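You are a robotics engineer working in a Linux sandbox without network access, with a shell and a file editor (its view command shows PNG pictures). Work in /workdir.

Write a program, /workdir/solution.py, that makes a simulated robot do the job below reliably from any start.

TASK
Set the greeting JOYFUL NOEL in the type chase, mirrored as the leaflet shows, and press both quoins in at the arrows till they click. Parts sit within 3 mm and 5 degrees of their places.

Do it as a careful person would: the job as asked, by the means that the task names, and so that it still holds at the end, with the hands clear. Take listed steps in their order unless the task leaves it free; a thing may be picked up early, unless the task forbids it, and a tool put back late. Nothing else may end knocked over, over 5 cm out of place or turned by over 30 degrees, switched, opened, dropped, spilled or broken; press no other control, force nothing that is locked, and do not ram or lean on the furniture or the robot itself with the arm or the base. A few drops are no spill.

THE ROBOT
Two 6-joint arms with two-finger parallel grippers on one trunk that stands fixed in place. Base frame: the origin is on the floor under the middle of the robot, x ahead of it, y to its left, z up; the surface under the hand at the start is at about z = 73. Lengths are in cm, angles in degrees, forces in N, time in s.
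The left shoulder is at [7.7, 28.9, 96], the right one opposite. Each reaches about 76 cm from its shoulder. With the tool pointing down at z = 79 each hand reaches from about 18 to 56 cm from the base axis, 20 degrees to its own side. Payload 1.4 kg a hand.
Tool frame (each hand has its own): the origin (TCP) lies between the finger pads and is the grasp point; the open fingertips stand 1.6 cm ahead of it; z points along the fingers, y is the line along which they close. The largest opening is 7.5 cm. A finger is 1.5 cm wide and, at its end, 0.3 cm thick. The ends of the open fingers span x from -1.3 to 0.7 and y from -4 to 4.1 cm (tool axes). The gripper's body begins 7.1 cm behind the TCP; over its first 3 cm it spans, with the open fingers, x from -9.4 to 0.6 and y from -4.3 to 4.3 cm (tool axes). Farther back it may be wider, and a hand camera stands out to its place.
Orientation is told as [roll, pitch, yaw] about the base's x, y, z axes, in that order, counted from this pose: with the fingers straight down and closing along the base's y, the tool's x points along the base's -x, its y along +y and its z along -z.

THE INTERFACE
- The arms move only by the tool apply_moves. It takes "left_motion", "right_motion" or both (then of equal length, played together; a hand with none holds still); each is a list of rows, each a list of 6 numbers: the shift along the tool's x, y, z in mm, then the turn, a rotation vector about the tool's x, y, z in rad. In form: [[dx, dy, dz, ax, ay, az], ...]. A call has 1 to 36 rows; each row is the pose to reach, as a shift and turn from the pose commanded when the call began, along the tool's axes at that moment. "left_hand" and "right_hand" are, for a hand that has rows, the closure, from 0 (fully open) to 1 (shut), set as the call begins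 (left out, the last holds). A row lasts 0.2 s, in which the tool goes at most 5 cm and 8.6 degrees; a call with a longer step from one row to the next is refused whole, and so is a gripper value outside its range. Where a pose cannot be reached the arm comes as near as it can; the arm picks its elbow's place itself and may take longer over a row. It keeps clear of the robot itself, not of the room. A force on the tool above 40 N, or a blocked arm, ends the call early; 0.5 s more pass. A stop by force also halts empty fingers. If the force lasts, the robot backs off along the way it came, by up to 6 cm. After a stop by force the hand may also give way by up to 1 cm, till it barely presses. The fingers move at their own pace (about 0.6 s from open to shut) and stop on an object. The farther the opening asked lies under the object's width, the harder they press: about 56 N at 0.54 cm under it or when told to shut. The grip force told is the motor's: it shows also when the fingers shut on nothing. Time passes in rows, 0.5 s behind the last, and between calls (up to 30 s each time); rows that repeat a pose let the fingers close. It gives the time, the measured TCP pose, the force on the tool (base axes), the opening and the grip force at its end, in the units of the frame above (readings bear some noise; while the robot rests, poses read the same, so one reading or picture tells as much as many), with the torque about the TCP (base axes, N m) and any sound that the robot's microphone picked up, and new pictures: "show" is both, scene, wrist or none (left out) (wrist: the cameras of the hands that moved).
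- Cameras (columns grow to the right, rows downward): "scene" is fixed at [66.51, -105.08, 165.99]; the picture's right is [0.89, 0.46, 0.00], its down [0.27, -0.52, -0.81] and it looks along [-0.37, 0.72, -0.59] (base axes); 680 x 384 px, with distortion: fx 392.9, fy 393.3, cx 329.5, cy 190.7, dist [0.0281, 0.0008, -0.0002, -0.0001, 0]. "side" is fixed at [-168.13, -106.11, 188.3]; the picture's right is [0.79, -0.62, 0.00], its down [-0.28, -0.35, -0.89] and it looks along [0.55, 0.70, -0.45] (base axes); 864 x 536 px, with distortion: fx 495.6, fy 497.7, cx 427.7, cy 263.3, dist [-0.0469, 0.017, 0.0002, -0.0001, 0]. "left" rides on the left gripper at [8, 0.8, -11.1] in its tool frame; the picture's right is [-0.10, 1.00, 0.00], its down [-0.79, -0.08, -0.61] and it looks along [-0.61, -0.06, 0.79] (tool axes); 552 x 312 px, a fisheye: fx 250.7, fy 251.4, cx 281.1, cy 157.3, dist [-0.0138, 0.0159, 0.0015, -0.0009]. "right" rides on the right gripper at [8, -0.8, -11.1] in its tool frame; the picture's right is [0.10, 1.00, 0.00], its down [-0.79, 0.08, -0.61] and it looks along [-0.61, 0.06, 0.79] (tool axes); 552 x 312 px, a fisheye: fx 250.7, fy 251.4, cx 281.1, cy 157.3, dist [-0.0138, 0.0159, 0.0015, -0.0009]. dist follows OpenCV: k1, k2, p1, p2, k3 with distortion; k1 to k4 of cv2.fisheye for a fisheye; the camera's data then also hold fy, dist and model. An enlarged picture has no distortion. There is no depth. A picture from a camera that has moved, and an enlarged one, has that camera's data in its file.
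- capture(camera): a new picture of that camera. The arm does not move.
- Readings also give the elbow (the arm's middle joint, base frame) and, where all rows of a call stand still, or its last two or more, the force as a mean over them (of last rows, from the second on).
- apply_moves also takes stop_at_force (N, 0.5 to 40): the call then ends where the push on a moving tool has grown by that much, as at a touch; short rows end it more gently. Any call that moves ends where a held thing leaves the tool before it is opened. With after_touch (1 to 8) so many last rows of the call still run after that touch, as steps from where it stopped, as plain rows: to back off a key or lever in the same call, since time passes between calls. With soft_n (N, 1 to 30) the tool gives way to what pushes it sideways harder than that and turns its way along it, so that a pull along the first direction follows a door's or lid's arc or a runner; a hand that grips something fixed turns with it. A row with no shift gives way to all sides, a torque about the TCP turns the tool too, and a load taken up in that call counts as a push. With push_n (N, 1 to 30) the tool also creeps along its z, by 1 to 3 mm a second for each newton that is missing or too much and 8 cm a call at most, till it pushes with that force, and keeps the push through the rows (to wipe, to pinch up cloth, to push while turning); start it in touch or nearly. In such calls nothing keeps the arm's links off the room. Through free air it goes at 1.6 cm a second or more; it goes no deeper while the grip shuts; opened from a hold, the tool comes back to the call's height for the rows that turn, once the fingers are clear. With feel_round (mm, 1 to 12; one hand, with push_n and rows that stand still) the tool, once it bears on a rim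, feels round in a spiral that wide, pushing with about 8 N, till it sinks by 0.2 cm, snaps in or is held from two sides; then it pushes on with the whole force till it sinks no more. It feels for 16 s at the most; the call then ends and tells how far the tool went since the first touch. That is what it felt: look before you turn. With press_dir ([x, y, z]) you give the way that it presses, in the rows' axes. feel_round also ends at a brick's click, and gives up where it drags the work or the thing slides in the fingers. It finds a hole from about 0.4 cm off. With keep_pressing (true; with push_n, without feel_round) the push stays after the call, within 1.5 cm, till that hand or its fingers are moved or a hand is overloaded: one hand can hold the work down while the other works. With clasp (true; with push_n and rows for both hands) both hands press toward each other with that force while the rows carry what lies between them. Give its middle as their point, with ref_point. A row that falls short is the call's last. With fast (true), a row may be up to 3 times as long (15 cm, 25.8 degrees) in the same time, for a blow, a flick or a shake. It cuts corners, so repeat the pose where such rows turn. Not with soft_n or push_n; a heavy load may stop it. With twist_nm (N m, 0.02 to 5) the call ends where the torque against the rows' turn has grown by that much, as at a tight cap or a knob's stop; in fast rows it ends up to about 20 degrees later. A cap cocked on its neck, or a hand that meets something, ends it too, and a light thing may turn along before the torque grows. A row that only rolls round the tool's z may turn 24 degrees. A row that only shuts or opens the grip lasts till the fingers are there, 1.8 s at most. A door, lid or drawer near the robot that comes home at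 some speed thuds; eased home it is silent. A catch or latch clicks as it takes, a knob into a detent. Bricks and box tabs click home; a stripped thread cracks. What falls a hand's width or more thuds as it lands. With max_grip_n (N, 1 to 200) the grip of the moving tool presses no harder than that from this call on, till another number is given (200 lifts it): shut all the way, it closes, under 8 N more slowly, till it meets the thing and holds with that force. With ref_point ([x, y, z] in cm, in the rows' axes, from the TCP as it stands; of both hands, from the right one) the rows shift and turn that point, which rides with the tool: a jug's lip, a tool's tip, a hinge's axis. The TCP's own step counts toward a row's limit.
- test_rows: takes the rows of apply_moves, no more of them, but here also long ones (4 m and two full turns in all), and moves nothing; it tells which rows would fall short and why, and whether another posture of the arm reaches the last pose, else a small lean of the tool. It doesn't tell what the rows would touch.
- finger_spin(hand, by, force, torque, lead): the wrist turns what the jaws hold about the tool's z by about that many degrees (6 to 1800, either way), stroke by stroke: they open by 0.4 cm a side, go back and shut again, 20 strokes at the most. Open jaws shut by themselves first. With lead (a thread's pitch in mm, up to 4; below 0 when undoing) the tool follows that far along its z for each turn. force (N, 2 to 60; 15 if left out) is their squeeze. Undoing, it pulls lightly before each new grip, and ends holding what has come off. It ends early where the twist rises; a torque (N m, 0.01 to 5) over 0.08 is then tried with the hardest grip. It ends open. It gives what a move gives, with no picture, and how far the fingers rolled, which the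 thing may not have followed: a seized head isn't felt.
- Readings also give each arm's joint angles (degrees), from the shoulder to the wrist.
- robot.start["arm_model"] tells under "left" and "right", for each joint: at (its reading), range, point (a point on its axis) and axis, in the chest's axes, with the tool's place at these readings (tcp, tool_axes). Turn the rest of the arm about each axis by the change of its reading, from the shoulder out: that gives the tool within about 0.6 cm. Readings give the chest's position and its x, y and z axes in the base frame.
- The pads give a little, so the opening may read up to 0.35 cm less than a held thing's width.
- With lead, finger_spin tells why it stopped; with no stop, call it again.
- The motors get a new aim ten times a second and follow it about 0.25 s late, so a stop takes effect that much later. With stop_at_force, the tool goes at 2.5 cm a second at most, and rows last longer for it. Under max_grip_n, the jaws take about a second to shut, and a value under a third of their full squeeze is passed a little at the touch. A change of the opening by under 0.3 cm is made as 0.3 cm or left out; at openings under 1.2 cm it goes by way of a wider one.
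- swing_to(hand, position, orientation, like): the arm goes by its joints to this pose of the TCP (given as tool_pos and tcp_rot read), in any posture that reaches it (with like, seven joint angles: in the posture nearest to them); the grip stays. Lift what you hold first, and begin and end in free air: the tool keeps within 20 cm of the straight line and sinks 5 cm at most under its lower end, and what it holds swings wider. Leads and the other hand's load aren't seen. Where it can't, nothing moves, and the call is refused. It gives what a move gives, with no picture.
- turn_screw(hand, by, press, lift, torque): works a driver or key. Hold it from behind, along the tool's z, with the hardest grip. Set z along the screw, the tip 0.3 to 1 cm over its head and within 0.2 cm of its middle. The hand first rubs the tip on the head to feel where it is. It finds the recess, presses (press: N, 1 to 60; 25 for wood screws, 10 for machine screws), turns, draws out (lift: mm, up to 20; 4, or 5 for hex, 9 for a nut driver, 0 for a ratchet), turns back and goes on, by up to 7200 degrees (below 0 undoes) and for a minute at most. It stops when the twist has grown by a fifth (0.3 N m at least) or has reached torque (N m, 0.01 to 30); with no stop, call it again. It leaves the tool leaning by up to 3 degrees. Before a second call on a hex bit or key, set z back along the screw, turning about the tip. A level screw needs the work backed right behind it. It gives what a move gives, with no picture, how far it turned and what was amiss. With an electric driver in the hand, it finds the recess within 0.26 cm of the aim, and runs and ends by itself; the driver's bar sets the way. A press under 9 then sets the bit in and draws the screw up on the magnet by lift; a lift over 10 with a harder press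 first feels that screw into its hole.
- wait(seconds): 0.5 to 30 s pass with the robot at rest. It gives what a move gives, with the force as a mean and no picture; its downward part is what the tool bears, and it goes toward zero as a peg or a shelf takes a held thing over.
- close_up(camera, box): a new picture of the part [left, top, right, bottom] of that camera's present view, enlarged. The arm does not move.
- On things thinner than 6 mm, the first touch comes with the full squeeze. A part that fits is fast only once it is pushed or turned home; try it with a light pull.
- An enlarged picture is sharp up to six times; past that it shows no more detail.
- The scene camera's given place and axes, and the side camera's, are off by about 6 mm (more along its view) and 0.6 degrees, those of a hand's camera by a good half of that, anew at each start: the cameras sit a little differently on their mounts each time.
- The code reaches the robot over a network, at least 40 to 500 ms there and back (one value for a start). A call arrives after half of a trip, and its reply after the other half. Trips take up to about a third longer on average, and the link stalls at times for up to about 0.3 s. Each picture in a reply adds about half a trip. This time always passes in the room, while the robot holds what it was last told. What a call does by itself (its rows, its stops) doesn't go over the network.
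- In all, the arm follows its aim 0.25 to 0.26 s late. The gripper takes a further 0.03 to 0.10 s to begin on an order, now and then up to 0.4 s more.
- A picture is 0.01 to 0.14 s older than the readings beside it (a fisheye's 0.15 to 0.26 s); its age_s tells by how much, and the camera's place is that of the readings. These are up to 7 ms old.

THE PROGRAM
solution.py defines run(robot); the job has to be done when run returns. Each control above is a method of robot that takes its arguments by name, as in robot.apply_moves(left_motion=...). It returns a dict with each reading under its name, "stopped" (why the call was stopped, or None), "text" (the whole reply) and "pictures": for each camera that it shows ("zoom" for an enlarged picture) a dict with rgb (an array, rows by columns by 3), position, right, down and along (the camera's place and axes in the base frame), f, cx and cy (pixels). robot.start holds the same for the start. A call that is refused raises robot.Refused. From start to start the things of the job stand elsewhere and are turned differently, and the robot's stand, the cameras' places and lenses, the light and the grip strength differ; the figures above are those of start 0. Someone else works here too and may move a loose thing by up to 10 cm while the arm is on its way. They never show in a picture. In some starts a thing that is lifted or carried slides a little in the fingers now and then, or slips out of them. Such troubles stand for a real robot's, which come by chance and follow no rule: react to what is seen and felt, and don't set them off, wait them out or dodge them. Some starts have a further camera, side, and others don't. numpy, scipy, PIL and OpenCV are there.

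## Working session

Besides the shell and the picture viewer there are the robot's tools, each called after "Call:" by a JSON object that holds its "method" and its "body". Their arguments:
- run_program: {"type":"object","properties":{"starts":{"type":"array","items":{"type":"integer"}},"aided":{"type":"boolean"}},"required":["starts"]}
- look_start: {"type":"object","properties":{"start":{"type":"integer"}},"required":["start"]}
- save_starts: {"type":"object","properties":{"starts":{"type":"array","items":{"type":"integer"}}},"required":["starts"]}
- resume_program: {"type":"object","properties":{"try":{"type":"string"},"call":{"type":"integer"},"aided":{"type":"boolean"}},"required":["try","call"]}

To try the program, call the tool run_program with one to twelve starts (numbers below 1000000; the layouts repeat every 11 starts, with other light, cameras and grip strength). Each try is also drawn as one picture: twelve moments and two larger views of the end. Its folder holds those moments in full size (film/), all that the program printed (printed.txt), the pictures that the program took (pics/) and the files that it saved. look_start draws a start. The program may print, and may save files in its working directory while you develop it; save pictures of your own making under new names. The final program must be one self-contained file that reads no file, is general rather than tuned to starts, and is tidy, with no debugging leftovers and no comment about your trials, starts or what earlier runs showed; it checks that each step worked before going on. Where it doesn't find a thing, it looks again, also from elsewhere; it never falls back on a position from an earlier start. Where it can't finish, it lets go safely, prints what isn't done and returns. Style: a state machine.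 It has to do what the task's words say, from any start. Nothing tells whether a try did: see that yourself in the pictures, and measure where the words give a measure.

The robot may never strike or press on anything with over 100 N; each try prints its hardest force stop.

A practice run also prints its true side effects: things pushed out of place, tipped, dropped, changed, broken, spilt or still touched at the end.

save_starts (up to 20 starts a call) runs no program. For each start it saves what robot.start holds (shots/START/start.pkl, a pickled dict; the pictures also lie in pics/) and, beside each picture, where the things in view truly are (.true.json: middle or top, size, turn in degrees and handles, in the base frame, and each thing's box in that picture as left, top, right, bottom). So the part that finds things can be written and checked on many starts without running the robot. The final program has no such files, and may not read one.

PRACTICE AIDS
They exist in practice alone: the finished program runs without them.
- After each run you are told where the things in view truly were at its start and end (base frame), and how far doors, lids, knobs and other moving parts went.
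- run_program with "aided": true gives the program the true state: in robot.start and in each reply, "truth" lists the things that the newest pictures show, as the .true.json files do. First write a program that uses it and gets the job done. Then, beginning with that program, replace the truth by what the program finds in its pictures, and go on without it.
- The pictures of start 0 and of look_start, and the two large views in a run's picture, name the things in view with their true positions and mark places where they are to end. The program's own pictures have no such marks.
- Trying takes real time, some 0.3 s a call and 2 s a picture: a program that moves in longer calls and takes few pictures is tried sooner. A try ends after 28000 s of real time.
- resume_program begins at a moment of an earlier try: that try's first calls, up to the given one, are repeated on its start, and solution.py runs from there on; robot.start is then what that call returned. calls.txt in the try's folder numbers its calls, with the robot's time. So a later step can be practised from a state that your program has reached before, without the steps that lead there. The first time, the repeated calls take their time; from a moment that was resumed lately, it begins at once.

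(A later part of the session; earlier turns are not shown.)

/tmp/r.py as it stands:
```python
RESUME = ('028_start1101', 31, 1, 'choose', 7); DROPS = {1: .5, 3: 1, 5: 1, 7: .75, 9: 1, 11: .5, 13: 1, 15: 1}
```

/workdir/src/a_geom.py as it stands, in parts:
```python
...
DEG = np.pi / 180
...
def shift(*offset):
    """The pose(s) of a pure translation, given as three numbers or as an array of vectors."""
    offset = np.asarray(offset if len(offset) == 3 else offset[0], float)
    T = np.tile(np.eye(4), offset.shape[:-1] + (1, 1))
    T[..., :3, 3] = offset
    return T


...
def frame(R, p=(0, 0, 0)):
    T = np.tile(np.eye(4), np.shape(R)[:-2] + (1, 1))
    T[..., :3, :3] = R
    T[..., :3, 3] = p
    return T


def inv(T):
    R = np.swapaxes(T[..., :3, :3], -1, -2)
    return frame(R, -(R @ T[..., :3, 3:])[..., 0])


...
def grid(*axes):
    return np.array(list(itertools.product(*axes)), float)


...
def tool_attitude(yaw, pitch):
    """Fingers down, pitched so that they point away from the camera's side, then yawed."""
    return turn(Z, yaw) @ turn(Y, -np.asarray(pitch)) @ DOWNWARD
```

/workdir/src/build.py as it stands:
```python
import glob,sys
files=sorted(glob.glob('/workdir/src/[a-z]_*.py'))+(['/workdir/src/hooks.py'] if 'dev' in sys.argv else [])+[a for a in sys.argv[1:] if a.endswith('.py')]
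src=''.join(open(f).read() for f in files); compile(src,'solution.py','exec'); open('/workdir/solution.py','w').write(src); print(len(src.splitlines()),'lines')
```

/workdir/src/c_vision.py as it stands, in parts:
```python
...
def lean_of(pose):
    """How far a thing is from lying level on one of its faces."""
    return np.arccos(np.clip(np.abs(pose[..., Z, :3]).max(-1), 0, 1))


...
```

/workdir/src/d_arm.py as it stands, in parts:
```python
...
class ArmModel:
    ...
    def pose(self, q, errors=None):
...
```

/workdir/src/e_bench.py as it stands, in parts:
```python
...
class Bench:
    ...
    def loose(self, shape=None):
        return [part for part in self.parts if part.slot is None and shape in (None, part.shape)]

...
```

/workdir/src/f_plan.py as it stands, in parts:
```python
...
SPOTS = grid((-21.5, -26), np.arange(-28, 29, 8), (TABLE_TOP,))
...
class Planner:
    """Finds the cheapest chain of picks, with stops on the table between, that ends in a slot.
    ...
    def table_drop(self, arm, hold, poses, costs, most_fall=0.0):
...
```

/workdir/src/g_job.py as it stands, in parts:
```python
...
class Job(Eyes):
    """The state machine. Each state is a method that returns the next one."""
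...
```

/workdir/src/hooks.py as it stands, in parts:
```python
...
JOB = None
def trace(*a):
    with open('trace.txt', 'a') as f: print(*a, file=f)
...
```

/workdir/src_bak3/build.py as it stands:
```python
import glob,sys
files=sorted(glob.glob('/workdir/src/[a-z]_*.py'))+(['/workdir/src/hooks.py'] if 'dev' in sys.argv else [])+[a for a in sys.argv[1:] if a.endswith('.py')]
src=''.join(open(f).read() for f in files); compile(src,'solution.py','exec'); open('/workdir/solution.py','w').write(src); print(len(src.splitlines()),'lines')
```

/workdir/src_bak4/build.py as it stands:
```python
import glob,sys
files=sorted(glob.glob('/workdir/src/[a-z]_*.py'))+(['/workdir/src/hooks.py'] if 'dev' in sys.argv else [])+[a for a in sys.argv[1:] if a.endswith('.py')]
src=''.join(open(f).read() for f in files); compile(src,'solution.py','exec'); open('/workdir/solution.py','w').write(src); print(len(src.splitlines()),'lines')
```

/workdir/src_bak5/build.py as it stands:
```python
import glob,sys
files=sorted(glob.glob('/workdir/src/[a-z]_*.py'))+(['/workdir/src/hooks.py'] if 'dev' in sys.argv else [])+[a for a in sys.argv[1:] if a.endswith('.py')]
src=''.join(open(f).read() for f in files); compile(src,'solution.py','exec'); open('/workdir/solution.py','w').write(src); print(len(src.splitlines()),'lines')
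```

```bash
cd /workdir; cat src/c_vision.py
```

```text
# -------------------------------------------------------------------------------------- vision

INK_LEVEL, BRASS_LEVEL, GOOD_FIT = 0.17, 0.42, 0.45
LEVEL_DOUBT, LOOSE_DOUBT = (2, 2, 0.1, 0.01, 0.01, 0.3), (2, 2, 0.3, 0.2, 0.2, 0.3)
HELD_DOUBT = (0.1, 0.02, 0.1, 0.005, 0.05, 0.005)
Body = namedtuple("Body", "solid pose")
Marks = namedtuple("Marks", "points pixels normals inked outline in_view")
Fit = namedtuple("Fit", "shape pose score information in_view")
Patch = namedtuple("Patch", "point pixels area whole")


def hand_bodies(opening):
    """The gripper's solids in the TCP's frame."""
    return [Body(PALM, np.eye(4))] + [Body(solid, shift(0, side * opening / 2, 0))
                                      for side in (1, -1) for solid in FINGER_SOLIDS[side]]


def moved(T, bodies):
    return [Body(body.solid, T @ body.pose) for body in bodies]


class View:
    """An enlarged picture of a hand camera, with the camera's pose and the hand in its frame."""

    def __init__(self, picture, eye, hand):
        self.eye, self.hand = eye, hand
        self.focal, self.centre = picture["f"], np.array([picture["cx"], picture["cy"]])
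        self.colour = cv2.GaussianBlur(picture["rgb"].astype(np.float32), (0, 0), 1.0)
        self.size = np.array(self.colour.shape[1::-1])
        red, green, blue = cv2.split(self.colour)
        self.grey = (red + green + blue) / 3
        self.ink = (red - 2 * green + blue) / (self.grey + 10)
        self.brass = np.log((green + 4) ** 2 / ((blue + 4) * (red + 4)))

    def pixels(self, points):
        seen = (points - self.eye[:3, 3]) @ self.eye[:3, :3]
        return seen[..., :2] / np.maximum(seen[..., 2:], 1e-3) * self.focal + self.centre

    def point_at(self, pixels, height):
        """Where the rays through the pixels come down to that height."""
        flat = (np.asarray(pixels, float) - self.centre) / self.focal
        ray = flat @ self.eye[:3, :2].T + self.eye[:3, 2]
        reach = (height - self.eye[Z, 3]) / np.minimum(ray[..., Z], -0.05)
        return self.eye[:3, 3] + ray * np.expand_dims(reach, -1)

    def inside(self, pixels, border=4):
        return ((pixels > border) & (pixels < self.size - 1 - border)).all(-1)

    def shows(self, points, bodies=()):
        """Which of the points are in the picture and behind neither the hand nor these bodies."""
        shown = self.inside(self.pixels(points))
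        for grow, group in ((0.15, moved(self.eye, self.hand)), (-0.02, bodies)):
            for solid, pose in group:
                local = inv(pose)
                shown[shown] = ~solid.hides(carry(local, self.eye[:3, 3]),
                                            carry(local, points[shown]), grow)
        return shown


def sample(channel, pixels):
    where = np.asarray(pixels, np.float32)
    values = cv2.remap(channel, where.reshape(-1, where.shape[-2], 2), None, cv2.INTER_LINEAR,
                       borderMode=cv2.BORDER_REPLICATE)
    return values.reshape(where.shape[:-1] + channel.shape[2:])


def edge_marks(view, shape, pose, bodies, spacing=5):
    """Evenly spaced points on the shape's edges that should show, with their outward normals."""
    a, b, face, other_face = np.moveaxis(shape.edges, 1, 0)
    to_eye = carry(inv(pose), view.eye[:3, 3]) - (a + b) / 2
    front, other_front = (to_eye * face).sum(1) > 0, (to_eye * other_face).sum(1) > 0
    length = np.linalg.norm(np.cross(b - a, to_eye), axis=1) / (to_eye ** 2).sum(1) * view.focal
    count = np.where(np.where(shape.inked, front, front | other_front),
                     np.minimum(length / spacing + 0.6, 200), 0).astype(int)
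    edge = np.repeat(np.arange(len(count)), count)
    along = (np.arange(len(edge)) - np.repeat(np.cumsum(count) - count, count) + 0.5) / count[edge]
    points = a[edge] + (b - a)[edge] * along[:, None]
    own = [Body(solid, pose) for solid in shape.solids] if len(shape.solids) > 1 else []
    shown = view.shows(carry(pose, points), own + list(bodies))
    edge, points = edge[shown], points[shown]
    pixels = view.pixels(carry(pose, points))
    tangent = unit(view.pixels(carry(pose, points + 0.01 * unit(b - a)[edge])) - pixels)
    normals = tangent[:, ::-1] * (-1, 1)
    outward = view.pixels(carry(pose, points + 0.01 * unit(face + other_face)[edge])) - pixels
    normals *= np.where((normals * outward).sum(1) < 0, -1, 1)[:, None]
    return Marks(points, pixels, normals, shape.inked[edge], (front != other_front)[edge],
                 shown.sum() / max(len(shown), 1))


def find_edges(view, marks, radius, dark):
    """The offsets and contrasts of the three clearest edges across each mark."""
    steps = np.arange(-radius - 1, radius + 2.0)
    across = marks.pixels[:, None] + marks.normals[:, None] * steps[:, None]
    tangent = (marks.normals[:, ::-1] * (1, -1))[:, None]
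    profile = sum(sample(view.colour, across + k * tangent) for k in (-1.5, 0, 1.5)) / 3
    change = (profile[:, 2:] - profile[:, :-2]) / 2
    slope = np.linalg.norm(change, axis=2)
    slope[marks.inked] = np.maximum(change[marks.inked] @ (-1, 2, -1), 0)
    if dark:
        slope[change.sum(2) < 0] = 0
    peaks = np.zeros_like(slope)
    middle = slope[:, 1:-1]
    peaks[:, 1:-1] = middle * ((middle >= slope[:, :-2]) & (middle > slope[:, 2:]))
    best = np.clip(np.argsort(-peaks, axis=1)[:, :3], 1, slope.shape[1] - 2)
    before, peak, after = (np.take_along_axis(slope, best + k, 1) for k in (-1, 0, 1))
    fraction = np.clip((before - after) / (2 * (before - 2 * peak + after) - 1e-9), -0.5, 0.5)
    contrast = np.take_along_axis(peaks / (profile[:, 1:-1].mean(2) + 20), best, 1)
    return steps[1:-1][best] + fraction, contrast


def edge_jacobian(view, pose, marks):
    """How far each mark moves along its normal for a step of the shape in its own frame."""
    T = inv(view.eye) @ pose
    seen = carry(T, marks.points)
    depth = seen[:, 2:]
    inward = -(marks.normals * seen[:, :2] / depth).sum(1)
    gradient = (np.c_[marks.normals, inward] * view.focal / depth) @ T[:3, :3]
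    return np.c_[gradient, np.cross(marks.points, gradient)]


def fit_pose(view, shape, guess, radii, bodies=(), doubt=(2, 2, 2, 0.4, 0.4, 0.4), dark=False):
    """Draws a shape onto the picture's edges, looking less far from it at each pass. The doubt
    is how far the guess may be off, along and about the work frame's axes."""
    axes = adjoint(frame(guess[:3, :3]))
    prior, pose = axes.T @ stiffness_of(doubt) @ axes, guess
    for radius in radii:
        marks = edge_marks(view, shape, pose, bodies)
        if len(marks.points) < 12:
            return Fit(shape, pose, 0.0, np.zeros((6, 6)), 0.0)
        offsets, contrast = find_edges(view, marks, radius, dark)
        clear = np.minimum(contrast, 0.3 if dark else 0.06) * (contrast > 0.01)
        for k in range(4):
            gone = ((view.pixels(carry(pose, marks.points)) - marks.pixels) * marks.normals).sum(1)
            misses = offsets - gone[:, None]
            nearness = 1 / (1 + (misses / max(radius / 1.5 / (1 + k), 0.8)) ** 2)
            pick = (np.arange(len(misses)), (clear * nearness ** (0.25 if dark else 1)).argmax(1))
            weight = np.minimum(clear[pick] / 0.04, 1) * nearness[pick] ** 2
            weight *= np.where(marks.outline, 1, 0.5)
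            J = edge_jacobian(view, pose, marks)
            information = J.T @ (J * weight[:, None])
            pull = J.T @ (weight * misses[pick]) - prior @ to_step(inv(guess) @ pose)
            pose = pose @ from_step(np.linalg.solve(information + prior, pull))
    matched = (np.abs(misses[pick]) < 1) & (clear[pick] > 0)
    score = np.prod([matched[kind].mean() for kind in (marks.inked, ~marks.inked) if kind.any()])
    return Fit(shape, pose, score, information, marks.in_view)


def faces(view, pose):
    """Whether a part's printing face is turned to the camera."""
    return (unit(view.eye[:3, 3] - pose[..., :3, 3]) * pose[..., :3, Z]).sum(-1) > 0.27


def exposure(view, shape, pose, bodies):
    """The share of a part's ink, or of its brass, that should show."""
    if shape.printed and not faces(view, pose):
        return 0.0
    return view.shows(carry(pose, shape.ink_spots if shape.printed else shape.corners), bodies).mean()


def colour_match(view, shape, pose, bodies):
    """How well ink or brass lies where the shape has it and only there, from 0 to 1. Of a block
    that is seen from behind, it is how well its outline parts two colours."""
    if shape.printed and not faces(view, pose):
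        marks = edge_marks(view, shape, pose, bodies)
        if marks.outline.sum() < 8:
            return 0.0
        within, without = [sample(view.colour, (marks.pixels + k * marks.normals)[marks.outline]) + 10
                           for k in (-3, 3)]
        return (np.linalg.norm(np.log(within / without), axis=1) > 0.12).mean()
    if shape.printed:
        channel, level = view.ink, INK_LEVEL
        spots = [carry(pose, s) for s in (shape.ink_spots, shape.bare_spots)]
        within, without = [view.pixels(s[view.shows(s, bodies)]) for s in spots]
    else:
        channel, level = view.brass, BRASS_LEVEL
        marks = edge_marks(view, shape, pose, bodies)
        within, without = [(marks.pixels + k * marks.normals)[marks.outline] for k in (-3, 3)]
    if min(len(within), len(without)) < 8:
        return 0.0
    within, without = sample(channel, within), sample(channel, without)
    level = np.clip((np.median(within) + np.median(without)) / 2, 0.3 * level, level)
    return max((within > level).mean() - (without > level).mean(), 0)


def scale_at(view, pose):
    """Pixels to the centimetre."""
    return view.focal / np.linalg.norm(pose[:3, 3] - view.eye[:3, 3])


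def search_radii(view, pose, reach):
    radius = reach * scale_at(view, pose)
    return np.geomspace(max(radius, 4), 3, 3 if radius < 8 else 5).round().astype(int)


def fit_part(view, shape, guess, bodies=(), reach=0.4, doubt=LOOSE_DOUBT):
    """Fits a part that is within about that reach of the guess, and scores edges and colour."""
    fit = fit_pose(view, shape, guess, search_radii(view, guess, reach), bodies, doubt)
    return fit._replace(score=fit.score * colour_match(view, shape, fit.pose, bodies))


def track(view, shape, guess, bodies=(), doubt=LOOSE_DOUBT):
    """Fits a part that is within about a centimetre of the guess."""
    best = fit_part(view, shape, guess, bodies, 0.3, doubt)
    for offset in grid((0, -0.6, 0.6), (0, -0.6, 0.6), (0,)):
        if best.score < 0.7:
            start = view.eye @ shift(offset) @ inv(view.eye) @ guess
            fit = fit_part(view, shape, start, bodies, 0.6, doubt)
            best = max(best, fit, key=lambda f: f.score)
    return best


def held_evidence(view, shape, pose):
    """Centimetres of edge that the picture shows where the pose has them, less those that it
    lacks and those that it shows across the part's plain faces."""
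    marks, scale = edge_marks(view, shape, pose, ()), scale_at(view, pose)
    if len(marks.points) < 12:
        return -np.inf
    tolerance = max(1, 0.035 * scale)
    offsets, contrast = find_edges(view, marks._replace(inked=marks.inked & False), int(3 * tolerance), False)
    support = (np.minimum(contrast / 0.025, 1) / (1 + (offsets / tolerance) ** 4)).max(1)
    worth = np.where(marks.inked, 0.6 * (support - 0.4), np.where(marks.outline, support - 0.5, support - 0.3))
    plain, solid = np.zeros(view.grey.shape, np.uint8), shape.solids[0]
    eye = carry(inv(pose), view.eye[:3, 3])
    for normal, offset in zip(solid.normals, solid.offsets):
        if normal @ eye > offset and not (shape.printed and normal[Z] > 0.9):
            face = carry(pose, solid.corners[np.abs(solid.corners @ normal - offset) < 1e-3])
            corners = cv2.convexHull(np.int32(view.pixels(face).round()))
            cv2.fillConvexPoly(plain, corners, 1)
            cv2.polylines(plain, [corners], True, 0, int(5 * tolerance))
    stray = np.argwhere(view.edges * plain)[:, ::-1]
    rays = np.c_[(stray - view.centre) / view.focal, np.ones(len(stray))] * view.focal / scale
    return (5 * worth.sum() - view.shows(carry(view.eye, 1.1 * rays)).sum()) / scale


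def fit_held(view, shape, seat):
    """Fits the part between the fingers, where it may have slid or swung from its seat. The
    view's eye and the poses are in the TCP's frame."""
    def attempt(guess):
        fit = fit_pose(view, shape, guess, search_radii(view, guess, 0.25), (), HELD_DOUBT)
        return fit._replace(score=held_evidence(view, shape, fit.pose))

    def belief(fit):
        length, angle = distance(seat, fit.pose)
        return fit.score - min(4 * length + 10 * angle, 5)

    smooth = cv2.GaussianBlur(15 * np.sqrt(view.colour + 20), (0, 0), 1.5)
    view.edges = cv2.Canny(np.uint8(smooth), 10, 18, L2gradient=True) > 0
    steps = grid((0, -0.5, 0.5), (0, -0.5, 0.5), np.array((0, -1, 1, -2, 2)) * 0.4 / shape.half[Y])
    best = max((attempt(shift(x, 0, z) @ turn(Y, swing) @ seat) for x, z, swing in steps), key=belief)
    ray = unit(best.pose[:3, 3] - view.eye[:3, 3])
    return max((attempt(shift(k * ray) @ best.pose) for k in (0, -0.2, 0.2, -0.45, 0.45)), key=belief)


def over_chase(points):
    return (np.abs(points[..., :2]) < CHASE_HALF).all(-1)


def ground_height(points):
    over_slab = (np.abs(points[..., :2] - SLAB.middle[:2]) < SLAB.half[:2]).all(-1)
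    return np.where(over_chase(points), CHASE_FLOOR, np.where(over_slab, 0.0, TABLE_TOP))


def lowest_point(shape, poses):
    return carry(poses, shape.corners)[..., Z].min(-1)


def attitudes(rests, yaw_step=10):
    """A thing on each of these faces in every direction, level or leaning."""
    leans = [np.eye(4)] + [turn(Z, a) @ turn(X, 21 * DEG) @ turn(Z, -a)
                           for a in np.arange(0, 360, 60) * DEG]
    yaws = turn(Z, np.arange(0, 360, yaw_step) * DEG)
    return np.concatenate([lean @ yaws @ rest for lean in leans for rest in rests])


UPRIGHT, ON_SIDES, ON_ENDS = np.eye(4), turn(Y, [90 * DEG, -90 * DEG]), turn(X, [90 * DEG, -90 * DEG])
FACE_DOWN = turn(Y, np.pi)
BLOCK_ATTITUDES = attitudes([UPRIGHT, *ON_SIDES, *ON_ENDS])
QUOIN_ATTITUDES = attitudes([UPRIGHT, ON_SIDES[0], ON_ENDS[0], FACE_DOWN])


def seated(view, shape, poses, anchor, pixel):
    """The attitudes, each set on the ground with the shape's anchor point on the pixel's ray."""
    ground = np.where(lean_of(poses) < DEG, ground_height(view.point_at(pixel, 1.2)), TABLE_TOP)
    arm = carry(poses, anchor)
    height = ground - lowest_point(shape, poses) + arm[:, Z]
    return shift(view.point_at(pixel, height) - arm) @ poses


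def distinct_best(poses, scores, count):
    """The best poses, leaving out those that are turned nearly like a better one."""
    chosen, scores = [], scores.copy()
    while len(chosen) < count and scores.max(initial=-np.inf) > -np.inf:
        chosen.append(poses[scores.argmax()])
        alike = (poses[:, :3, :3] * chosen[-1][:3, :3]).sum((1, 2)) > 1 + 2 * np.cos(25 * DEG)
        scores[alike] = -np.inf
    return chosen


def lean_of(pose):
    """How far a thing is from lying level on one of its faces."""
    return np.arccos(np.clip(np.abs(pose[..., Z, :3]).max(-1), 0, 1))


def shortlist(poses, scores, count):
    """The best level and the best leaning poses among those that score nearly best."""
    level, near = lean_of(poses) < DEG, scores > scores.max(initial=-np.inf) - 0.3
    return [pose for kind in (level & near, ~level & near)
            for pose in distinct_best(poses[kind], scores[kind], count)]


def ink_scores(view, shape, poses, every):
    within, without = [sample(view.ink, view.pixels(carry(poses, spots[::every]))) / INK_LEVEL - 0.5
                       for spots in (shape.ink_spots, shape.bare_spots)]
    return within.clip(0, 1).mean(1) - without.clip(0, 1).mean(1)


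def letter_guesses(view, blob):
    ranked = []
    for shape in LETTERS.values():
        poses = seated(view, shape, BLOCK_ATTITUDES, shape.ink_middle, blob.mean(0))
        to_eye = view.eye[:3, 3] - carry(poses, shape.ink_middle)
        facing = (to_eye * poses[:, :3, Z]).sum(1)
        area = shape.ink_area * facing * view.focal ** 2 / (-to_eye @ view.eye[:3, Z]) ** 3
        misfit = np.abs(np.log(np.maximum(area, 1) / len(blob)))
        keep = (facing > 0.22 * np.linalg.norm(to_eye, axis=1)) & (misfit < 0.6)
        if keep.any():
            scores = ink_scores(view, shape, poses[keep], 2) - 0.3 * misfit[keep]
            ranked.append((scores.max(), shape, shortlist(poses[keep], scores, 2)))
    ranked.sort(key=lambda entry: -entry[0])
    return [(shape, pose @ turn(Z, spin))
            for score, shape, poses in ranked[:3] if score > max(0.3, ranked[0][0] - 0.15)
            for pose in poses for spin in np.arange(0, 360, 72 if shape.name == "star" else 360) * DEG]


def rule_guesses(view, blob):
    points = view.point_at(blob, 2.0)[:, :2]
    points -= points.mean(0)
    way = np.linalg.eigh(points.T @ points)[1][:, 1]
    if np.ptp(points @ way) < 6:
        return []
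    yaws = np.arctan2(-way[X], way[Y]) + np.array([-1.5, 0, 1.5]) * DEG
    yaw, slope, roll = grid(yaws, np.array([0, -5, 5]) * DEG, np.array([0, -25, 25, -90, 90]) * DEG).T
    choice = turn(Z, yaw) @ turn(X, slope) @ turn(Y, roll)
    poses = np.concatenate([seated(view, RULE, choice, RULE.ink_middle + (0, y, 0), blob.mean(0))
                            for y in np.arange(-6, 6.1, 0.25)])
    poses = poses[faces(view, poses)]
    return [(RULE, pose) for pose in shortlist(poses, ink_scores(view, RULE, poses, 1), 2)
            ] if len(poses) else []


def quoin_guesses(view, blob):
    """Poses in which the quoin's outline would reach as far to every side as the patch does."""
    angles = np.arange(0, 360, 15) * DEG
    ways = np.array([np.cos(angles), np.sin(angles)])
    poses = seated(view, QUOIN, QUOIN_ATTITUDES, np.zeros(3), blob.mean(0))
    misfit = (view.pixels(carry(poses, QUOIN.corners)) @ ways).max(1) - (blob @ ways).max(0)
    offset = misfit @ ways.T * 2 / len(angles)
    scores = -6 * np.abs(misfit - offset @ ways).mean(1) / np.sqrt(len(blob))
    middles = view.point_at(view.pixels(poses[:, :3, 3]) - offset, poses[:, Z, 3])
    poses = frame(poses[:, :3, :3], middles)
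    return [(QUOIN, pose) for pose in shortlist(poses, scores, 7) if scores.max() > -0.6]


def patches(view, mask):
    """The mask's patches that lie on the bench, near enough to be made out."""
    _, labels, stats, middles = cv2.connectedComponentsWithStats(np.uint8(mask))
    for label in np.flatnonzero(stats[1:, cv2.CC_STAT_AREA] > 8) + 1:
        point = view.point_at(middles[label], 2.0)
        scale = view.focal / np.linalg.norm(point - view.eye[:3, 3])
        area = stats[label, cv2.CC_STAT_AREA] / scale ** 2
        on_bench = (np.abs(point - TABLE.middle) < TABLE.half)[:2].all()
        if on_bench and scale > 8 and area < 60 and view.shows(point[None], [Body(LEAFLET, LEAFLET_POSE)])[0]:
            pixels = np.argwhere(labels == label)[:, ::-1].astype(float)
            rim = cv2.convexHull(np.float32(pixels))[:, 0]
            rim = view.point_at(rim + 3 * unit(rim - middles[label]), 2.0)
            yield Patch(point, pixels, area, view.shows(rim).all())


def dotted_lines(specks):
    """The pixels of each group of specks, as the rule's diamonds look where its line is too faint."""
    groups = fclusterdata([speck.point for speck in specks], 4.8, "distance") if len(specks) > 2 else []
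    return [np.concatenate([speck.pixels for speck, own in zip(specks, groups) if own == group])
            for group, count in Counter(groups).items() if count > 2]


def credit(fit):
    """A fit's score, where a level part is believed sooner than a leaning one."""
    return fit.score * (1 if lean_of(fit.pose) < 6 * DEG else 0.93)


def best_fit(view, guesses, bodies=()):
    """The best of the guesses' fits; a middling one is tried again tilted to every side."""
    fits = [fit_part(view, shape, pose, bodies, doubt=LEVEL_DOUBT if lean_of(pose) < DEG else LOOSE_DOUBT)
            for shape, pose in guesses]
    leaders = {fit.shape: fit for fit in sorted(fits, key=credit)}
    for fit in leaders.values():
        fits.append(fit_part(view, fit.shape, fit.pose, bodies, 0.25))
    if 0.12 < max(fit.score for fit in fits) < 0.8:
        for fit in leaders.values():
            pivot = shift(fit.shape.ink_middle if fit.shape.printed else np.zeros(3))
            tilts = [turn(axis, angle * DEG) for axis in (X, Y) for angle in (-24, -12, 12, 24)]
            fits += [fit_part(view, fit.shape, fit.pose @ pivot @ tilt @ inv(pivot), bodies, 0.3)
                     for tilt in tilts[4 * (fit.shape is RULE):]]
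    return max(fits, key=credit)


def find_parts(view, wanted=lambda point: True):
    """The best fit for every patch of ink or brass that lies at a wanted place."""
    ink, brass = [[patch for patch in patches(view, mask) if wanted(patch.point)]
                  for mask in (view.ink > INK_LEVEL, view.brass > BRASS_LEVEL)]
    choices = [rule_guesses(view, patch.pixels) or patch.whole and letter_guesses(view, patch.pixels)
               for patch in ink if patch.area > 0.5 and len(patch.pixels) > 60]
    choices += [rule_guesses(view, line) for line in dotted_lines([patch for patch in ink if patch.area < 1.3])]
    choices += [quoin_guesses(view, patch.pixels) for patch in brass if patch.area > 2.5 and patch.whole]
    fits = [best_fit(view, guesses) for guesses in choices if guesses]
    return [fit for fit in fits if fit.score > GOOD_FIT and exposure(view, fit.shape, fit.pose, ()) > 0]


def find_blank(view, shape, middle, bodies):
    """The best fit near the middle, by edges alone, of a part whose printing face is hidden."""
    light = np.log(view.colour + 10)
    down, right = np.gradient(light, axis=(0, 1))
    tensor = cv2.GaussianBlur(np.stack([right ** 2, 2 * right * down, down ** 2], -1).mean(2), (0, 0), 2.0)
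    places = grid(*[np.arange(-9, 9.1, 0.5)] * 2, (0,)) + middle
    places[:, Z] = ground_height(places)
    places = places[(gaps(places + UP, bodies) > 1) & view.shows(places + UP)]
    yaws = turn(Z, np.arange(0, 2 * np.pi, 0.33 / shape.half[Y]))
    ranked = []
    for pose in np.concatenate([yaws @ rest for rest in (FACE_DOWN, ON_SIDES[0], ON_ENDS[0])]):
        pose = shift(0, 0, -lowest_point(shape.hull, pose)) @ pose
        marks = edge_marks(view, shape, shift(middle) @ pose, (), 7)
        if len(places) and len(marks.points) > 8 and not faces(view, shift(middle) @ pose):
            u, v = marks.normals.T
            around = sample(tensor, view.pixels(carry(pose, marks.points) + places[:, None]))
            across, along = ((around * np.c_[a * a, a * b, b * b]).sum(-1) for a, b in ((u, v), (-v, u)))
            scores = ((across - along) / (across + along + 0.01 ** 2)).mean(1)
            ranked.append((scores.max(), shift(places[scores.argmax()]) @ pose))
    ranked.sort(key=lambda entry: -entry[0])
    fits = [fit_part(view, shape, pose, bodies) for _, pose in ranked[:16]]
    return max((fit for fit in fits if fit.in_view > 0.8), key=credit, default=None)


def fit_chase(view, guess, bodies=(), radii=(9, 6, 4, 3)):
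    return fit_pose(view, CHASE, guess, radii, bodies, doubt=(3, 3, 3, 0.2, 0.2, 0.2))


def catch_chase(view, guess, bodies=(), spread=6 * DEG):
    """Fits the chase in a view whose camera may be turned by the spread from where it is thought."""
    marks = edge_marks(view, CHASE_BLOCK, guess, bodies, spacing=10)
    if marks.outline.sum() < 20:
        return Fit(CHASE, guess, 0.0, np.zeros((6, 6)), 0.0)
    points, normals = carry(guess, marks.points[marks.outline]), marks.normals[marks.outline]
    angles = np.linspace(-spread, spread, 19)
    turns = view.eye @ frame(Rotation.from_rotvec(grid(angles, angles, angles[::3])).as_matrix())
    turns = turns @ inv(view.eye)
    pixels = view.pixels(carry(turns, points))
    light = cv2.GaussianBlur(np.log(view.grey + 8), (0, 0), 2)
    step = sample(light, pixels + 7 * normals) - sample(light, pixels - 7 * normals)
    guess = turns[np.clip(step, -0.3, 0.8).sum(1).argmax()] @ guess
    rough = fit_pose(view, CHASE_BLOCK, guess, (18, 12, 8, 5), bodies, (1, 1, 1, 0.05, 0.05, 0.05), True)
    return max((fit_chase(view, pose, bodies) for pose in (rough.pose, guess)), key=lambda f: f.score)


def arrows_show(view, chase):
    middles = carry(chase, np.c_[np.mean(ARROWS, axis=1), [CHASE_TOP] * 2])
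    beside = carry(chase, np.c_[np.mean(ARROWS, axis=1) * (0.5, 1), [CHASE_TOP] * 2])
    blue = view.colour[..., 2] + 4
    warmth = np.log((view.colour[..., 0] + 4) / blue)
    return (sample(warmth, view.pixels(middles)) - sample(warmth, view.pixels(beside))).max() > 0.4


def search_chase(view):
    """Looks for a dark frame of the chase's size anywhere on the bench; None if there is none."""
    cell, light = 0.5, np.log(view.grey + 8)
    xs, ys = np.arange(-40, 30, cell), np.arange(-50, 50, cell)
    plane = np.stack(np.meshgrid(xs, ys, [CHASE_TOP / 2], indexing="ij"), -1)[:, :, 0]
    shown = view.shows(plane.reshape(-1, 3)).reshape(plane.shape[:2])
    if not shown.any():
        return None
    plan = sample(light, view.pixels(plane))
    plan = np.float32(np.clip(plan - np.median(plan[shown]), -0.8, 0.1) + 0.35) * shown
    inner, outer = [cv2.boxFilter(plan, -1, tuple(np.int32(2 * half[::-1] / cell) | 1), normalize=False)
                    for half in (CHASE_HALF, CHASE_HALF + 2.5)]
    likeness, fits = outer - 2 * inner, []
    for _ in range(3):
        i, j = np.unravel_index(likeness.argmax(), likeness.shape)
        likeness[np.hypot(*np.moveaxis(plane[..., :2] - (xs[i], ys[j]), -1, 0)) < 5] = -np.inf
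        fits += [catch_chase(view, shift(xs[i], ys[j], 0) @ turn(Z, yaw * DEG)) for yaw in (0, -10, 10)]
    best = max(fits, key=lambda fit: fit.score * min(fit.in_view, 0.5))
    return best if best.score > 0.55 and arrows_show(view, best.pose) else None


def fingertip(view, tip, root):
    """The pixel at which the dark finger that runs from root to about tip ends."""
    (u, v), root = tip.astype(int), tuple(root.clip(0, view.size - 1).astype(int)[::-1])
    behind = np.quantile(view.grey[max(v - 90, 0):max(v - 55, 1), max(u - 50, 0):u + 50], 0.1)
    labels = cv2.connectedComponents(np.uint8(view.grey < (behind + view.grey[root]) / 2))[1]
    finger = np.argwhere(labels == labels[root])[:, ::-1]
    top = finger[np.abs(finger[:, 0] - u) < 80, 1].min(initial=v + 90)
    end = finger[(np.abs(finger[:, 0] - u) < 80) & (finger[:, 1] <= top + 3), 0]
    return (end.mean() if len(end) else 0.0), top - 0.5


def locate_camera(view, opening):
    """The camera's true pose on the hand, from a view whose eye is in the TCP's frame; None
    where the fingertips don't show clearly."""
    tips = np.array([(FINGER_BACK, side * (opening / 2 + 0.18), TIP[Z]) for side in (1, -1)])
    roots = tips + [(0, 0.3, -3.5), (0, -0.3, -3.5)] - (0.6, 0, 0)
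    found = [fingertip(view, *pixels) for pixels in zip(view.pixels(tips), view.pixels(roots))]
    doubt, step = np.r_[[0.5] * 3, [0.4 * DEG] * 3], np.zeros(6)

    def misses(step):
        return (view.pixels(carry(view.eye @ inv(view.eye @ from_step(step)), tips)) - found).ravel()

    for _ in range(3):
        J = np.array([(misses(step + 1e-4 * e) - misses(step)) / 1e-4 for e in np.eye(6)]).T
        step -= np.linalg.solve(J.T @ J + stiffness_of(doubt), J.T @ misses(step) + step / doubt ** 2)
    plausible = np.abs(misses(step)).max() < 2 and np.abs(step / doubt).max() < 3.5
    return view.eye @ from_step(step) if plausible else None
```

Call:
{"method": "resume_program", "body": {"try": "028_start1101", "call": 111}}

```text
start 1101: the program ran to its end; ended at 741 s after 273 calls; force stops 0; side effects: none; picture: runs/032_start1101/film.png
truly, at the start (base frame, cm): letter j type block middle [39.0, 3.8, 74.9], turned -52.0 degrees; letter o type block middle [45.1, -10.5, 75.1], turned -178.0 degrees; letter y type block middle [46.9, 21.1, 75.1], turned -87.0 degrees; letter f type block middle [54.6, -22.7, 75.1], turned -29.0 degrees; letter u type block middle [46.1, -21.9, 75.1], turned 65.0 degrees; letter l type block middle [42.0, 12.5, 75.1], turned -62.0 degrees; star type block middle [38.4, -28.4, 74.6], turned 0.0 degrees; letter n type block middle [42.1, -2.4, 75.1], turned -118.0 degrees; letter o type block middle [62.1, -35.7, 74.7], turned 28.0 degrees; letter e type block middle [43.6, 31.2, 74.7], turned 163.0 degrees; letter l type block middle [63.2, -22.0, 75.1], turned -108.0 degrees; star type block middle [69.8, 24.2, 75.1], turned -110.0 degrees; ornament rule middle [57.8, 27.2, 75.1], turned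 -64.0 degrees; brass quoin middle [66.6, -9.9, 74.7], turned -162.0 degrees; brass quoin middle [66.4, -27.9, 74.7], turned 109.0 degrees
truly, at the end (base frame, cm): letter j type block middle [58.4, -7.6, 75.6], turned -90.0 degrees; letter o type block middle [45.1, -10.5, 75.1], turned -179.0 degrees; letter y type block middle [58.3, -2.4, 75.6], turned -90.0 degrees; letter f type block middle [58.4, 0.2, 75.6], turned -90.0 degrees; letter u type block middle [58.4, 2.8, 75.6], turned -90.0 degrees; letter l type block middle [58.4, 5.4, 75.6], turned -90.0 degrees; star type block middle [38.4, -28.4, 74.6], turned 0.0 degrees; letter n type block middle [42.1, -2.4, 75.1], turned -118.0 degrees; letter o type block middle [58.4, -5.0, 75.6], turned 90.0 degrees; letter e type block middle [43.6, 31.3, 74.7], turned 163.0 degrees; letter l type block middle [63.2, -22.0, 75.1], turned -108.0 degrees; star type block middle [69.8, 24.2, 75.1], turned -110.0 degrees; ornament rule middle [54.7, -2.1, 75.6], turned -90.0 degrees; brass quoin middle [58.4, -9.9, 75.7], turned -90.0 degrees; brass quoin middle [66.4, -27.9, 74.7], turned 108.0 degrees
The forme is set and locked.
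```

```bash
cd /workdir; grep -v "learn\|settle\|  grip\|way \|slide" runs/032_start1101/trace.txt | cut -c1-170
```

```text
BEGIN t199 #0 
CHOOSE t201 #0 N(-12.71,-0.55,1.16|63 t2)0.71 O(-9.61,-8.48,1.02|1 t1)0.76 star(-16.26,-26.49,0.51|-1 t24)0.70 O(7.56,-33.54,0.71|-151 t14)0.58 F(-0.04,-20.61,1.14|-29 t2
TAKE t201 #0 U(-8.61,-19.98,1.15|65 t2) right 2.5 (-8.8,-19.9,0.8 y-25 p1 r-1) open 4.8
   track #1 U s0.99 v1.00 [-0.65  0.5   1.72 -0.22  0.24  0.31]
CARRY t224 #1 
   *** let go U(-17.56,-14.13,6.08|115 t0)
   interrupted: test
RECOVER t229 #1 
DROPPED t230 #1 
LOST t230 #1 U(-17.57,-14.09,9.03|115 t0) 1.08
SEARCH t230 #1 ['U']
TAKE t233 #2 U(-17.67,-14.12,0.44|119 t1) right 2.6 (-18.3,-14.5,0.3 y29 p-15 r1) open 4.8
   track #3 U s1.00 v1.00 [-0.68  1.61  3.25  0.2   1.01  0.42]
CARRY t245 #3 
   held #4 U s10.1 [-0.9   0.21  0.36 -0.    0.51 -0.13]
PUT_DOWN t248 #4 U(-26.00,-4.00,0.10|165 t0) (-26.2,-5.0,-0.1 y75 p-14 r-0) cost 1.5
TAKE t256 #4 U(-25.92,-3.95,0.10|165 t0) left 1.5 (-25.8,-3.4,-0.2 y-105 p30 r-0) open 4.8
   track #5 U s0.67 v1.00 [ 0.7   0.33  1.04 -0.42  0.23  0.03]
CARRY t276 #5 
   *** let go U(3.60,4.11,4.06|-90 t0)
   interrupted: test
RECOVER t283 #5 
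DROPPED t285 #5 
CHECK t285 #5 
   track #6 U s0.96 v0.88 [-0.29 -1.14  0.47  0.11 -0.73 -0.67]
   CHECK U [ 0.   -8.67  0.14  0.11 -0.73] lean 0.7
NUDGE t287 #6 
CHECK t296 #6 
   track #7 U s0.99 v0.78 [-0.03  0.   -0.21  0.02 -0.31 -0.07]
   CHECK U [ 0.    0.   -0.23  0.02 -0.31] lean 0.3
ACCEPT t299 #7 
TAKE t299 #7 F(-0.10,-20.72,1.08|-29 t0) right 1.7 (-0.5,-21.4,0.9 y61 p35 r-0) open 4.8
   track #8 F s0.74 v1.00 [0.38 2.76 1.38 0.13 0.46 0.43]
CARRY t322 #8 
   held #9 F s7.5 [ 1.7   0.26 -0.74  0.02  0.64  0.31]
INSERT t328 #10 F(3.66,1.32,1.55|-90 t0) (3.0,1.3,1.5 y0 p36 r-0) cost 0.2
NUDGE t338 #10 
CHECK t345 #10 
   track #11 F s0.95 v0.68 [ 0.02  0.29  0.2   0.1  -0.12 -0.04]
   CHECK F [ 0.    0.29  0.21  0.1  -0.12] lean 0.2
ACCEPT t348 #11 
TAKE t348 #11 Y(-7.89,23.14,1.19|-87 t0) left 1.8 (-8.6,23.1,1.0 y3 p40 r0) open 4.8
   track #12 Y s0.70 v1.00 [ 1.22 -1.77 -0.18 -0.    0.51 -0.06]
CARRY t367 #12 
   *** let go Y(3.39,-1.24,4.19|-90 t0)
   interrupted: test
RECOVER t373 #12 
DROPPED t374 #12 
CHECK t374 #12 
   track #13 Y s0.90 v0.75 [-0.22  1.32  0.1   0.01 -0.1   2.53]
   CHECK Y [ 0.   -6.27 -0.08  0.01 -0.1 ] lean 0.1
NUDGE t377 #13 
CHECK t395 #13 
   track #14 Y s0.75 v0.65 [-0.08  0.27 -0.07  0.14 -0.78 -0.18]
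   CHECK Y [ 0.    0.27 -0.14  0.14 -0.78] lean 0.8
ACCEPT t398 #14 
INSPECT t398 #14 O(7.56,-33.54,0.71|-151 t14) 0.58
TAKE t409 #15 O(7.58,-33.77,1.08|-150 t14) right 1.4 (7.3,-33.2,0.9 y-62 p18 r7) open 4.8
   track #16 O s0.82 v1.00 [-0.24  0.05 -2.82 -0.95  0.1  -0.09]
CARRY t425 #16 
   held #17 O s7.7 [ 1.5   0.24 -0.65 -0.05  0.25  0.13]
INSERT t431 #18 O(3.66,-3.88,1.55|-90 t0) (3.3,-3.9,1.2 y0 p30 r-0) cost 0.2
NUDGE t442 #18 
CHECK t449 #18 
   track #19 O s0.95 v0.69 [-0.07  0.27  0.09 -0.26 -0.23 -0.11]
   CHECK O [ 0.    0.27  0.04 -0.26 -0.23] lean 0.3
ACCEPT t452 #19 
TAKE t452 #19 J(-15.74,5.76,0.98|-48 t23) right 1.4 (-15.6,5.7,0.6 y38 p43 r-14) open 4.8
   track #20 J s0.94 v1.00 [-1.47  2.12 -1.87 -0.24  1.26 -0.28]
CARRY t465 #20 
   *** let go J(0.21,-1.98,5.17|-79 t5)
   interrupted: test
RECOVER t470 #20 
DROPPED t471 #20 
LOST t471 #20 J(0.38,-2.02,8.25|-80 t6) 1.01
SEARCH t471 #20 ['J']
TAKE t477 #21 J(-2.68,-1.60,1.90|-52 t21) right 2.0 (-2.5,-1.4,2.1 y35 p35 r-19) open 4.8
   track #22 J s0.97 v1.00 [ 0.17  0.77  3.43  8.85 -3.86  3.29]
CARRY t494 #22 
   held #23 J s9.1 [ 1.6   0.24  0.65  0.01  0.34 -0.09]
INSERT t500 #24 J(3.66,-6.48,1.55|-90 t0) (3.8,-6.5,1.7 y-0 p25 r0) cost 0.1
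NUDGE t509 #24 
CHECK t516 #24 
   track #25 J s1.00 v0.57 [-0.06  0.5   0.16 -0.34 -0.36 -0.  ]
   CHECK J [ 0.    0.49  0.12 -0.34 -0.36] lean 0.5
ACCEPT t519 #25 
INSPECT t519 #25 quoin(12.00,-7.74,0.66|19 t91) 0.60
TAKE t536 #26 quoin(11.91,-7.90,0.77|18 t90) right 4.1 (12.1,-7.8,1.0 y18 p40 r-0) open 6.0
   track #27 quoin s0.82 v1.00 [-0.41  0.52 -0.3  -0.23 -0.18 -0.49]
CARRY t559 #27 
   *** let go quoin(-21.48,-12.04,4.05|105 t90)
   interrupted: test
RECOVER t566 #27 
DROPPED t568 #27 
LOST t568 #27 quoin(-21.48,-11.93,6.93|105 t90) 1.06
SEARCH t568 #27 ['quoin']
INSPECT t573 #28 quoin(-21.62,-12.07,0.12|104 t92) 0.46
TAKE t579 #29 quoin(-21.59,-11.98,-0.01|105 t90) right 2.3 (-21.6,-12.1,0.1 y105 p-35 r0) open 6.0
   track #30 quoin s0.89 v1.00 [-0.12  0.17  1.49  0.15  0.08  0.42]
CARRY t593 #30 
   held #31 quoin s9.1 [ 0.25  0.28  0.32  0.03 -0.21 -0.01]
INSERT t601 #32 quoin(3.66,-7.81,2.55|90 t0) (3.7,-7.9,2.3 y90 p55 r0) cost 0.8
CHECK t612 #32 
   track #33 quoin s0.67 v0.79 [0.07 2.09 1.46 0.72 0.09 0.18]
   track #33 quoin s0.69 v0.79 [ -0.59   4.42   2.05 -22.77   0.27   0.46]
   CHECK quoin [0.   2.35 1.39 2.23 0.36] lean 2.3
PRESS t617 #33 
   SOUND ['heard: snap']
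CHECK t633 #33 
ACCEPT t633 #33 
INSPECT t633 #33 rule(3.18,28.98,0.99|26 t1) 0.56
TAKE t648 #34 rule(3.08,29.07,1.13|26 t1) left 2.0 (3.0,29.2,1.4 y-64 p40 r1) open 3.4
   track #35 rule s0.93 v0.85 [ 0.22  1.17  1.4  -0.13  0.5   0.61]
CARRY t661 #35 
   *** let go rule(3.62,14.95,5.26|13 t1)
   interrupted: test
RECOVER t666 #35 
DROPPED t667 #35 
LOST t667 #35 rule(3.64,14.87,8.12|13 t1) 0.88
SEARCH t667 #35 ['rule']
INSPECT t672 #36 rule(6.67,15.63,0.36|18 t33) 0.32
LOST t695 #37 rule(6.67,15.63,0.36|18 t33) 0.04
SEARCH t695 #37 []
TAKE t695 #37 rule(4.01,15.05,2.55|15 t20) left 2.7 (4.0,15.3,2.7 y-66 p50 r-18) open 4.6 SKEW
   track #38 rule s0.77 v0.84 [-0.66 -2.13  0.46 -0.21 -0.28  0.03]
CARRY t712 #38 
   held #39 rule s5.1 [ 1.07 -0.26  1.94 -0.1   3.2   0.05]
INSERT t718 #40 rule(0.00,0.00,1.80|-0 t0) (0.0,0.4,2.1 y-90 p43 r-0) cost 0.4
CHECK t730 #40 
   track #41 rule s0.99 v0.81 [ 0.27 -0.91  0.79  0.05 -1.89  0.11]
   CHECK rule [ 0.   -0.9   1.13  0.05 -1.89] lean 1.9
ACCEPT t735 #41 
FINISH t735 #41 
END real 519 s, 41 pictures, 186 moves
```

```bash
cd /workdir; cp -r src src_bak6; cat > dev/inject2.py <<'E'

# ---- development: turn blocks on their face and forget them, to practise the search
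STAGE = {}
_aim0, _drop0, _put0 = Planner.aim, Planner.best_drop, Job.put_down
def staged(pl): return pl.slot.shape.name in FLIP and STAGE.get(pl.slot.shape.name, 0) < 9
def _aim(pl, slot):
    _aim0(pl, slot)
    if staged(pl):
        part = JOB.bench.loose(slot.shape)[0]; zz = pl.grips.poses[..., Z, Z]
        want = -0.7 if part.pose[Z, Z] > 0.5 else 0.7
        pl.hold_values = np.array([np.where(np.abs(pl.grips.poses[..., Z, Y]) < .1, 10 * np.abs(zz - want), np.inf)] * 2)
def _drop(pl, arm, hold, into_slot=True):
    if not staged(pl): return _drop0(pl, arm, hold, into_slot)
    attitudes = tool_attitude(*grid(np.arange(0, 360, 30), np.arange(-45, 56, 5)).T * DEG) @ inv(hold)
    poses = shift(SPOTS)[:, None] @ frame(attitudes[:, :3, :3])
    return pl.table_drop(arm, hold, poses, 5 * lean_of(poses) + 6 * poses[..., Z, Z], 1.5)
def put_down(job):
    was = staged(job.planner); r = _put0(job)
    if was and job.part.pose[Z, Z] < -0.7:
        STAGE[job.part.shape.name] = 9; trace('   *** face down'); job.part.pose = shift(1.5, -2, 3) @ job.part.pose
        return job.lost
    return r
Planner.aim, Planner.best_drop, Job.put_down = _aim, _drop, put_down
E
echo "RESUME = ('028_start1101', 31, 1, 'choose', 2); FLIP = ('U', 'F')" > /tmp/r.py; python src/build.py dev /tmp/r.py dev/shim.py dev/inject2.py
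```

```text
2171 lines
```

Call:
{"method": "resume_program", "body": {"try": "028_start1101", "call": 111}}

```text
start 1101: the program ran to its end; ended at 756 s after 302 calls; force stops 0; side effects: none; picture: runs/033_start1101/film.png
truly, at the start (base frame, cm): letter j type block middle [39.0, 3.8, 74.9], turned -52.0 degrees; letter o type block middle [45.1, -10.5, 75.1], turned -178.0 degrees; letter y type block middle [46.9, 21.1, 75.1], turned -87.0 degrees; letter f type block middle [54.6, -22.7, 75.1], turned -29.0 degrees; letter u type block middle [46.1, -21.9, 75.1], turned 65.0 degrees; letter l type block middle [42.0, 12.5, 75.1], turned -62.0 degrees; star type block middle [38.4, -28.4, 74.6], turned 0.0 degrees; letter n type block middle [42.1, -2.4, 75.1], turned -118.0 degrees; letter o type block middle [62.1, -35.7, 74.7], turned 28.0 degrees; letter e type block middle [43.6, 31.2, 74.7], turned 163.0 degrees; letter l type block middle [63.2, -22.0, 75.1], turned -108.0 degrees; star type block middle [69.8, 24.2, 75.1], turned -110.0 degrees; ornament rule middle [57.8, 27.2, 75.1], turned -64.0 degrees; brass quoin middle [66.6, -9.9, 74.7], turned -162.0 degrees; brass quoin middle [66.4, -27.9, 74.7], turned 109.0 degrees
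truly, at the end (base frame, cm): letter j type block middle [38.9, 3.8, 74.8], turned -52.0 degrees; letter o type block middle [45.1, -10.5, 75.1], turned -179.0 degrees; letter y type block middle [46.9, 21.1, 75.1], turned -87.0 degrees; letter f type block middle [58.4, 0.2, 75.6], turned -90.0 degrees; letter u type block middle [58.4, 2.8, 75.6], turned -90.0 degrees; letter l type block middle [58.3, 5.4, 75.6], turned -90.0 degrees; star type block middle [38.4, -28.4, 74.6], turned 0.0 degrees; letter n type block middle [42.1, -2.4, 75.1], turned -118.0 degrees; letter o type block middle [62.1, -35.7, 74.7], turned 28.0 degrees; letter e type block middle [43.6, 31.3, 74.7], turned 163.0 degrees; letter l type block middle [63.2, -22.0, 75.1], turned -108.0 degrees; star type block middle [69.8, 24.2, 75.1], turned -110.0 degrees; ornament rule middle [57.8, 27.2, 75.1], turned -64.0 degrees; brass quoin middle [66.6, -9.9, 74.7], turned -162.0 degrees; brass quoin middle [66.4, -27.9, 74.7], turned 108.0 degrees
The forme is set and locked.
```

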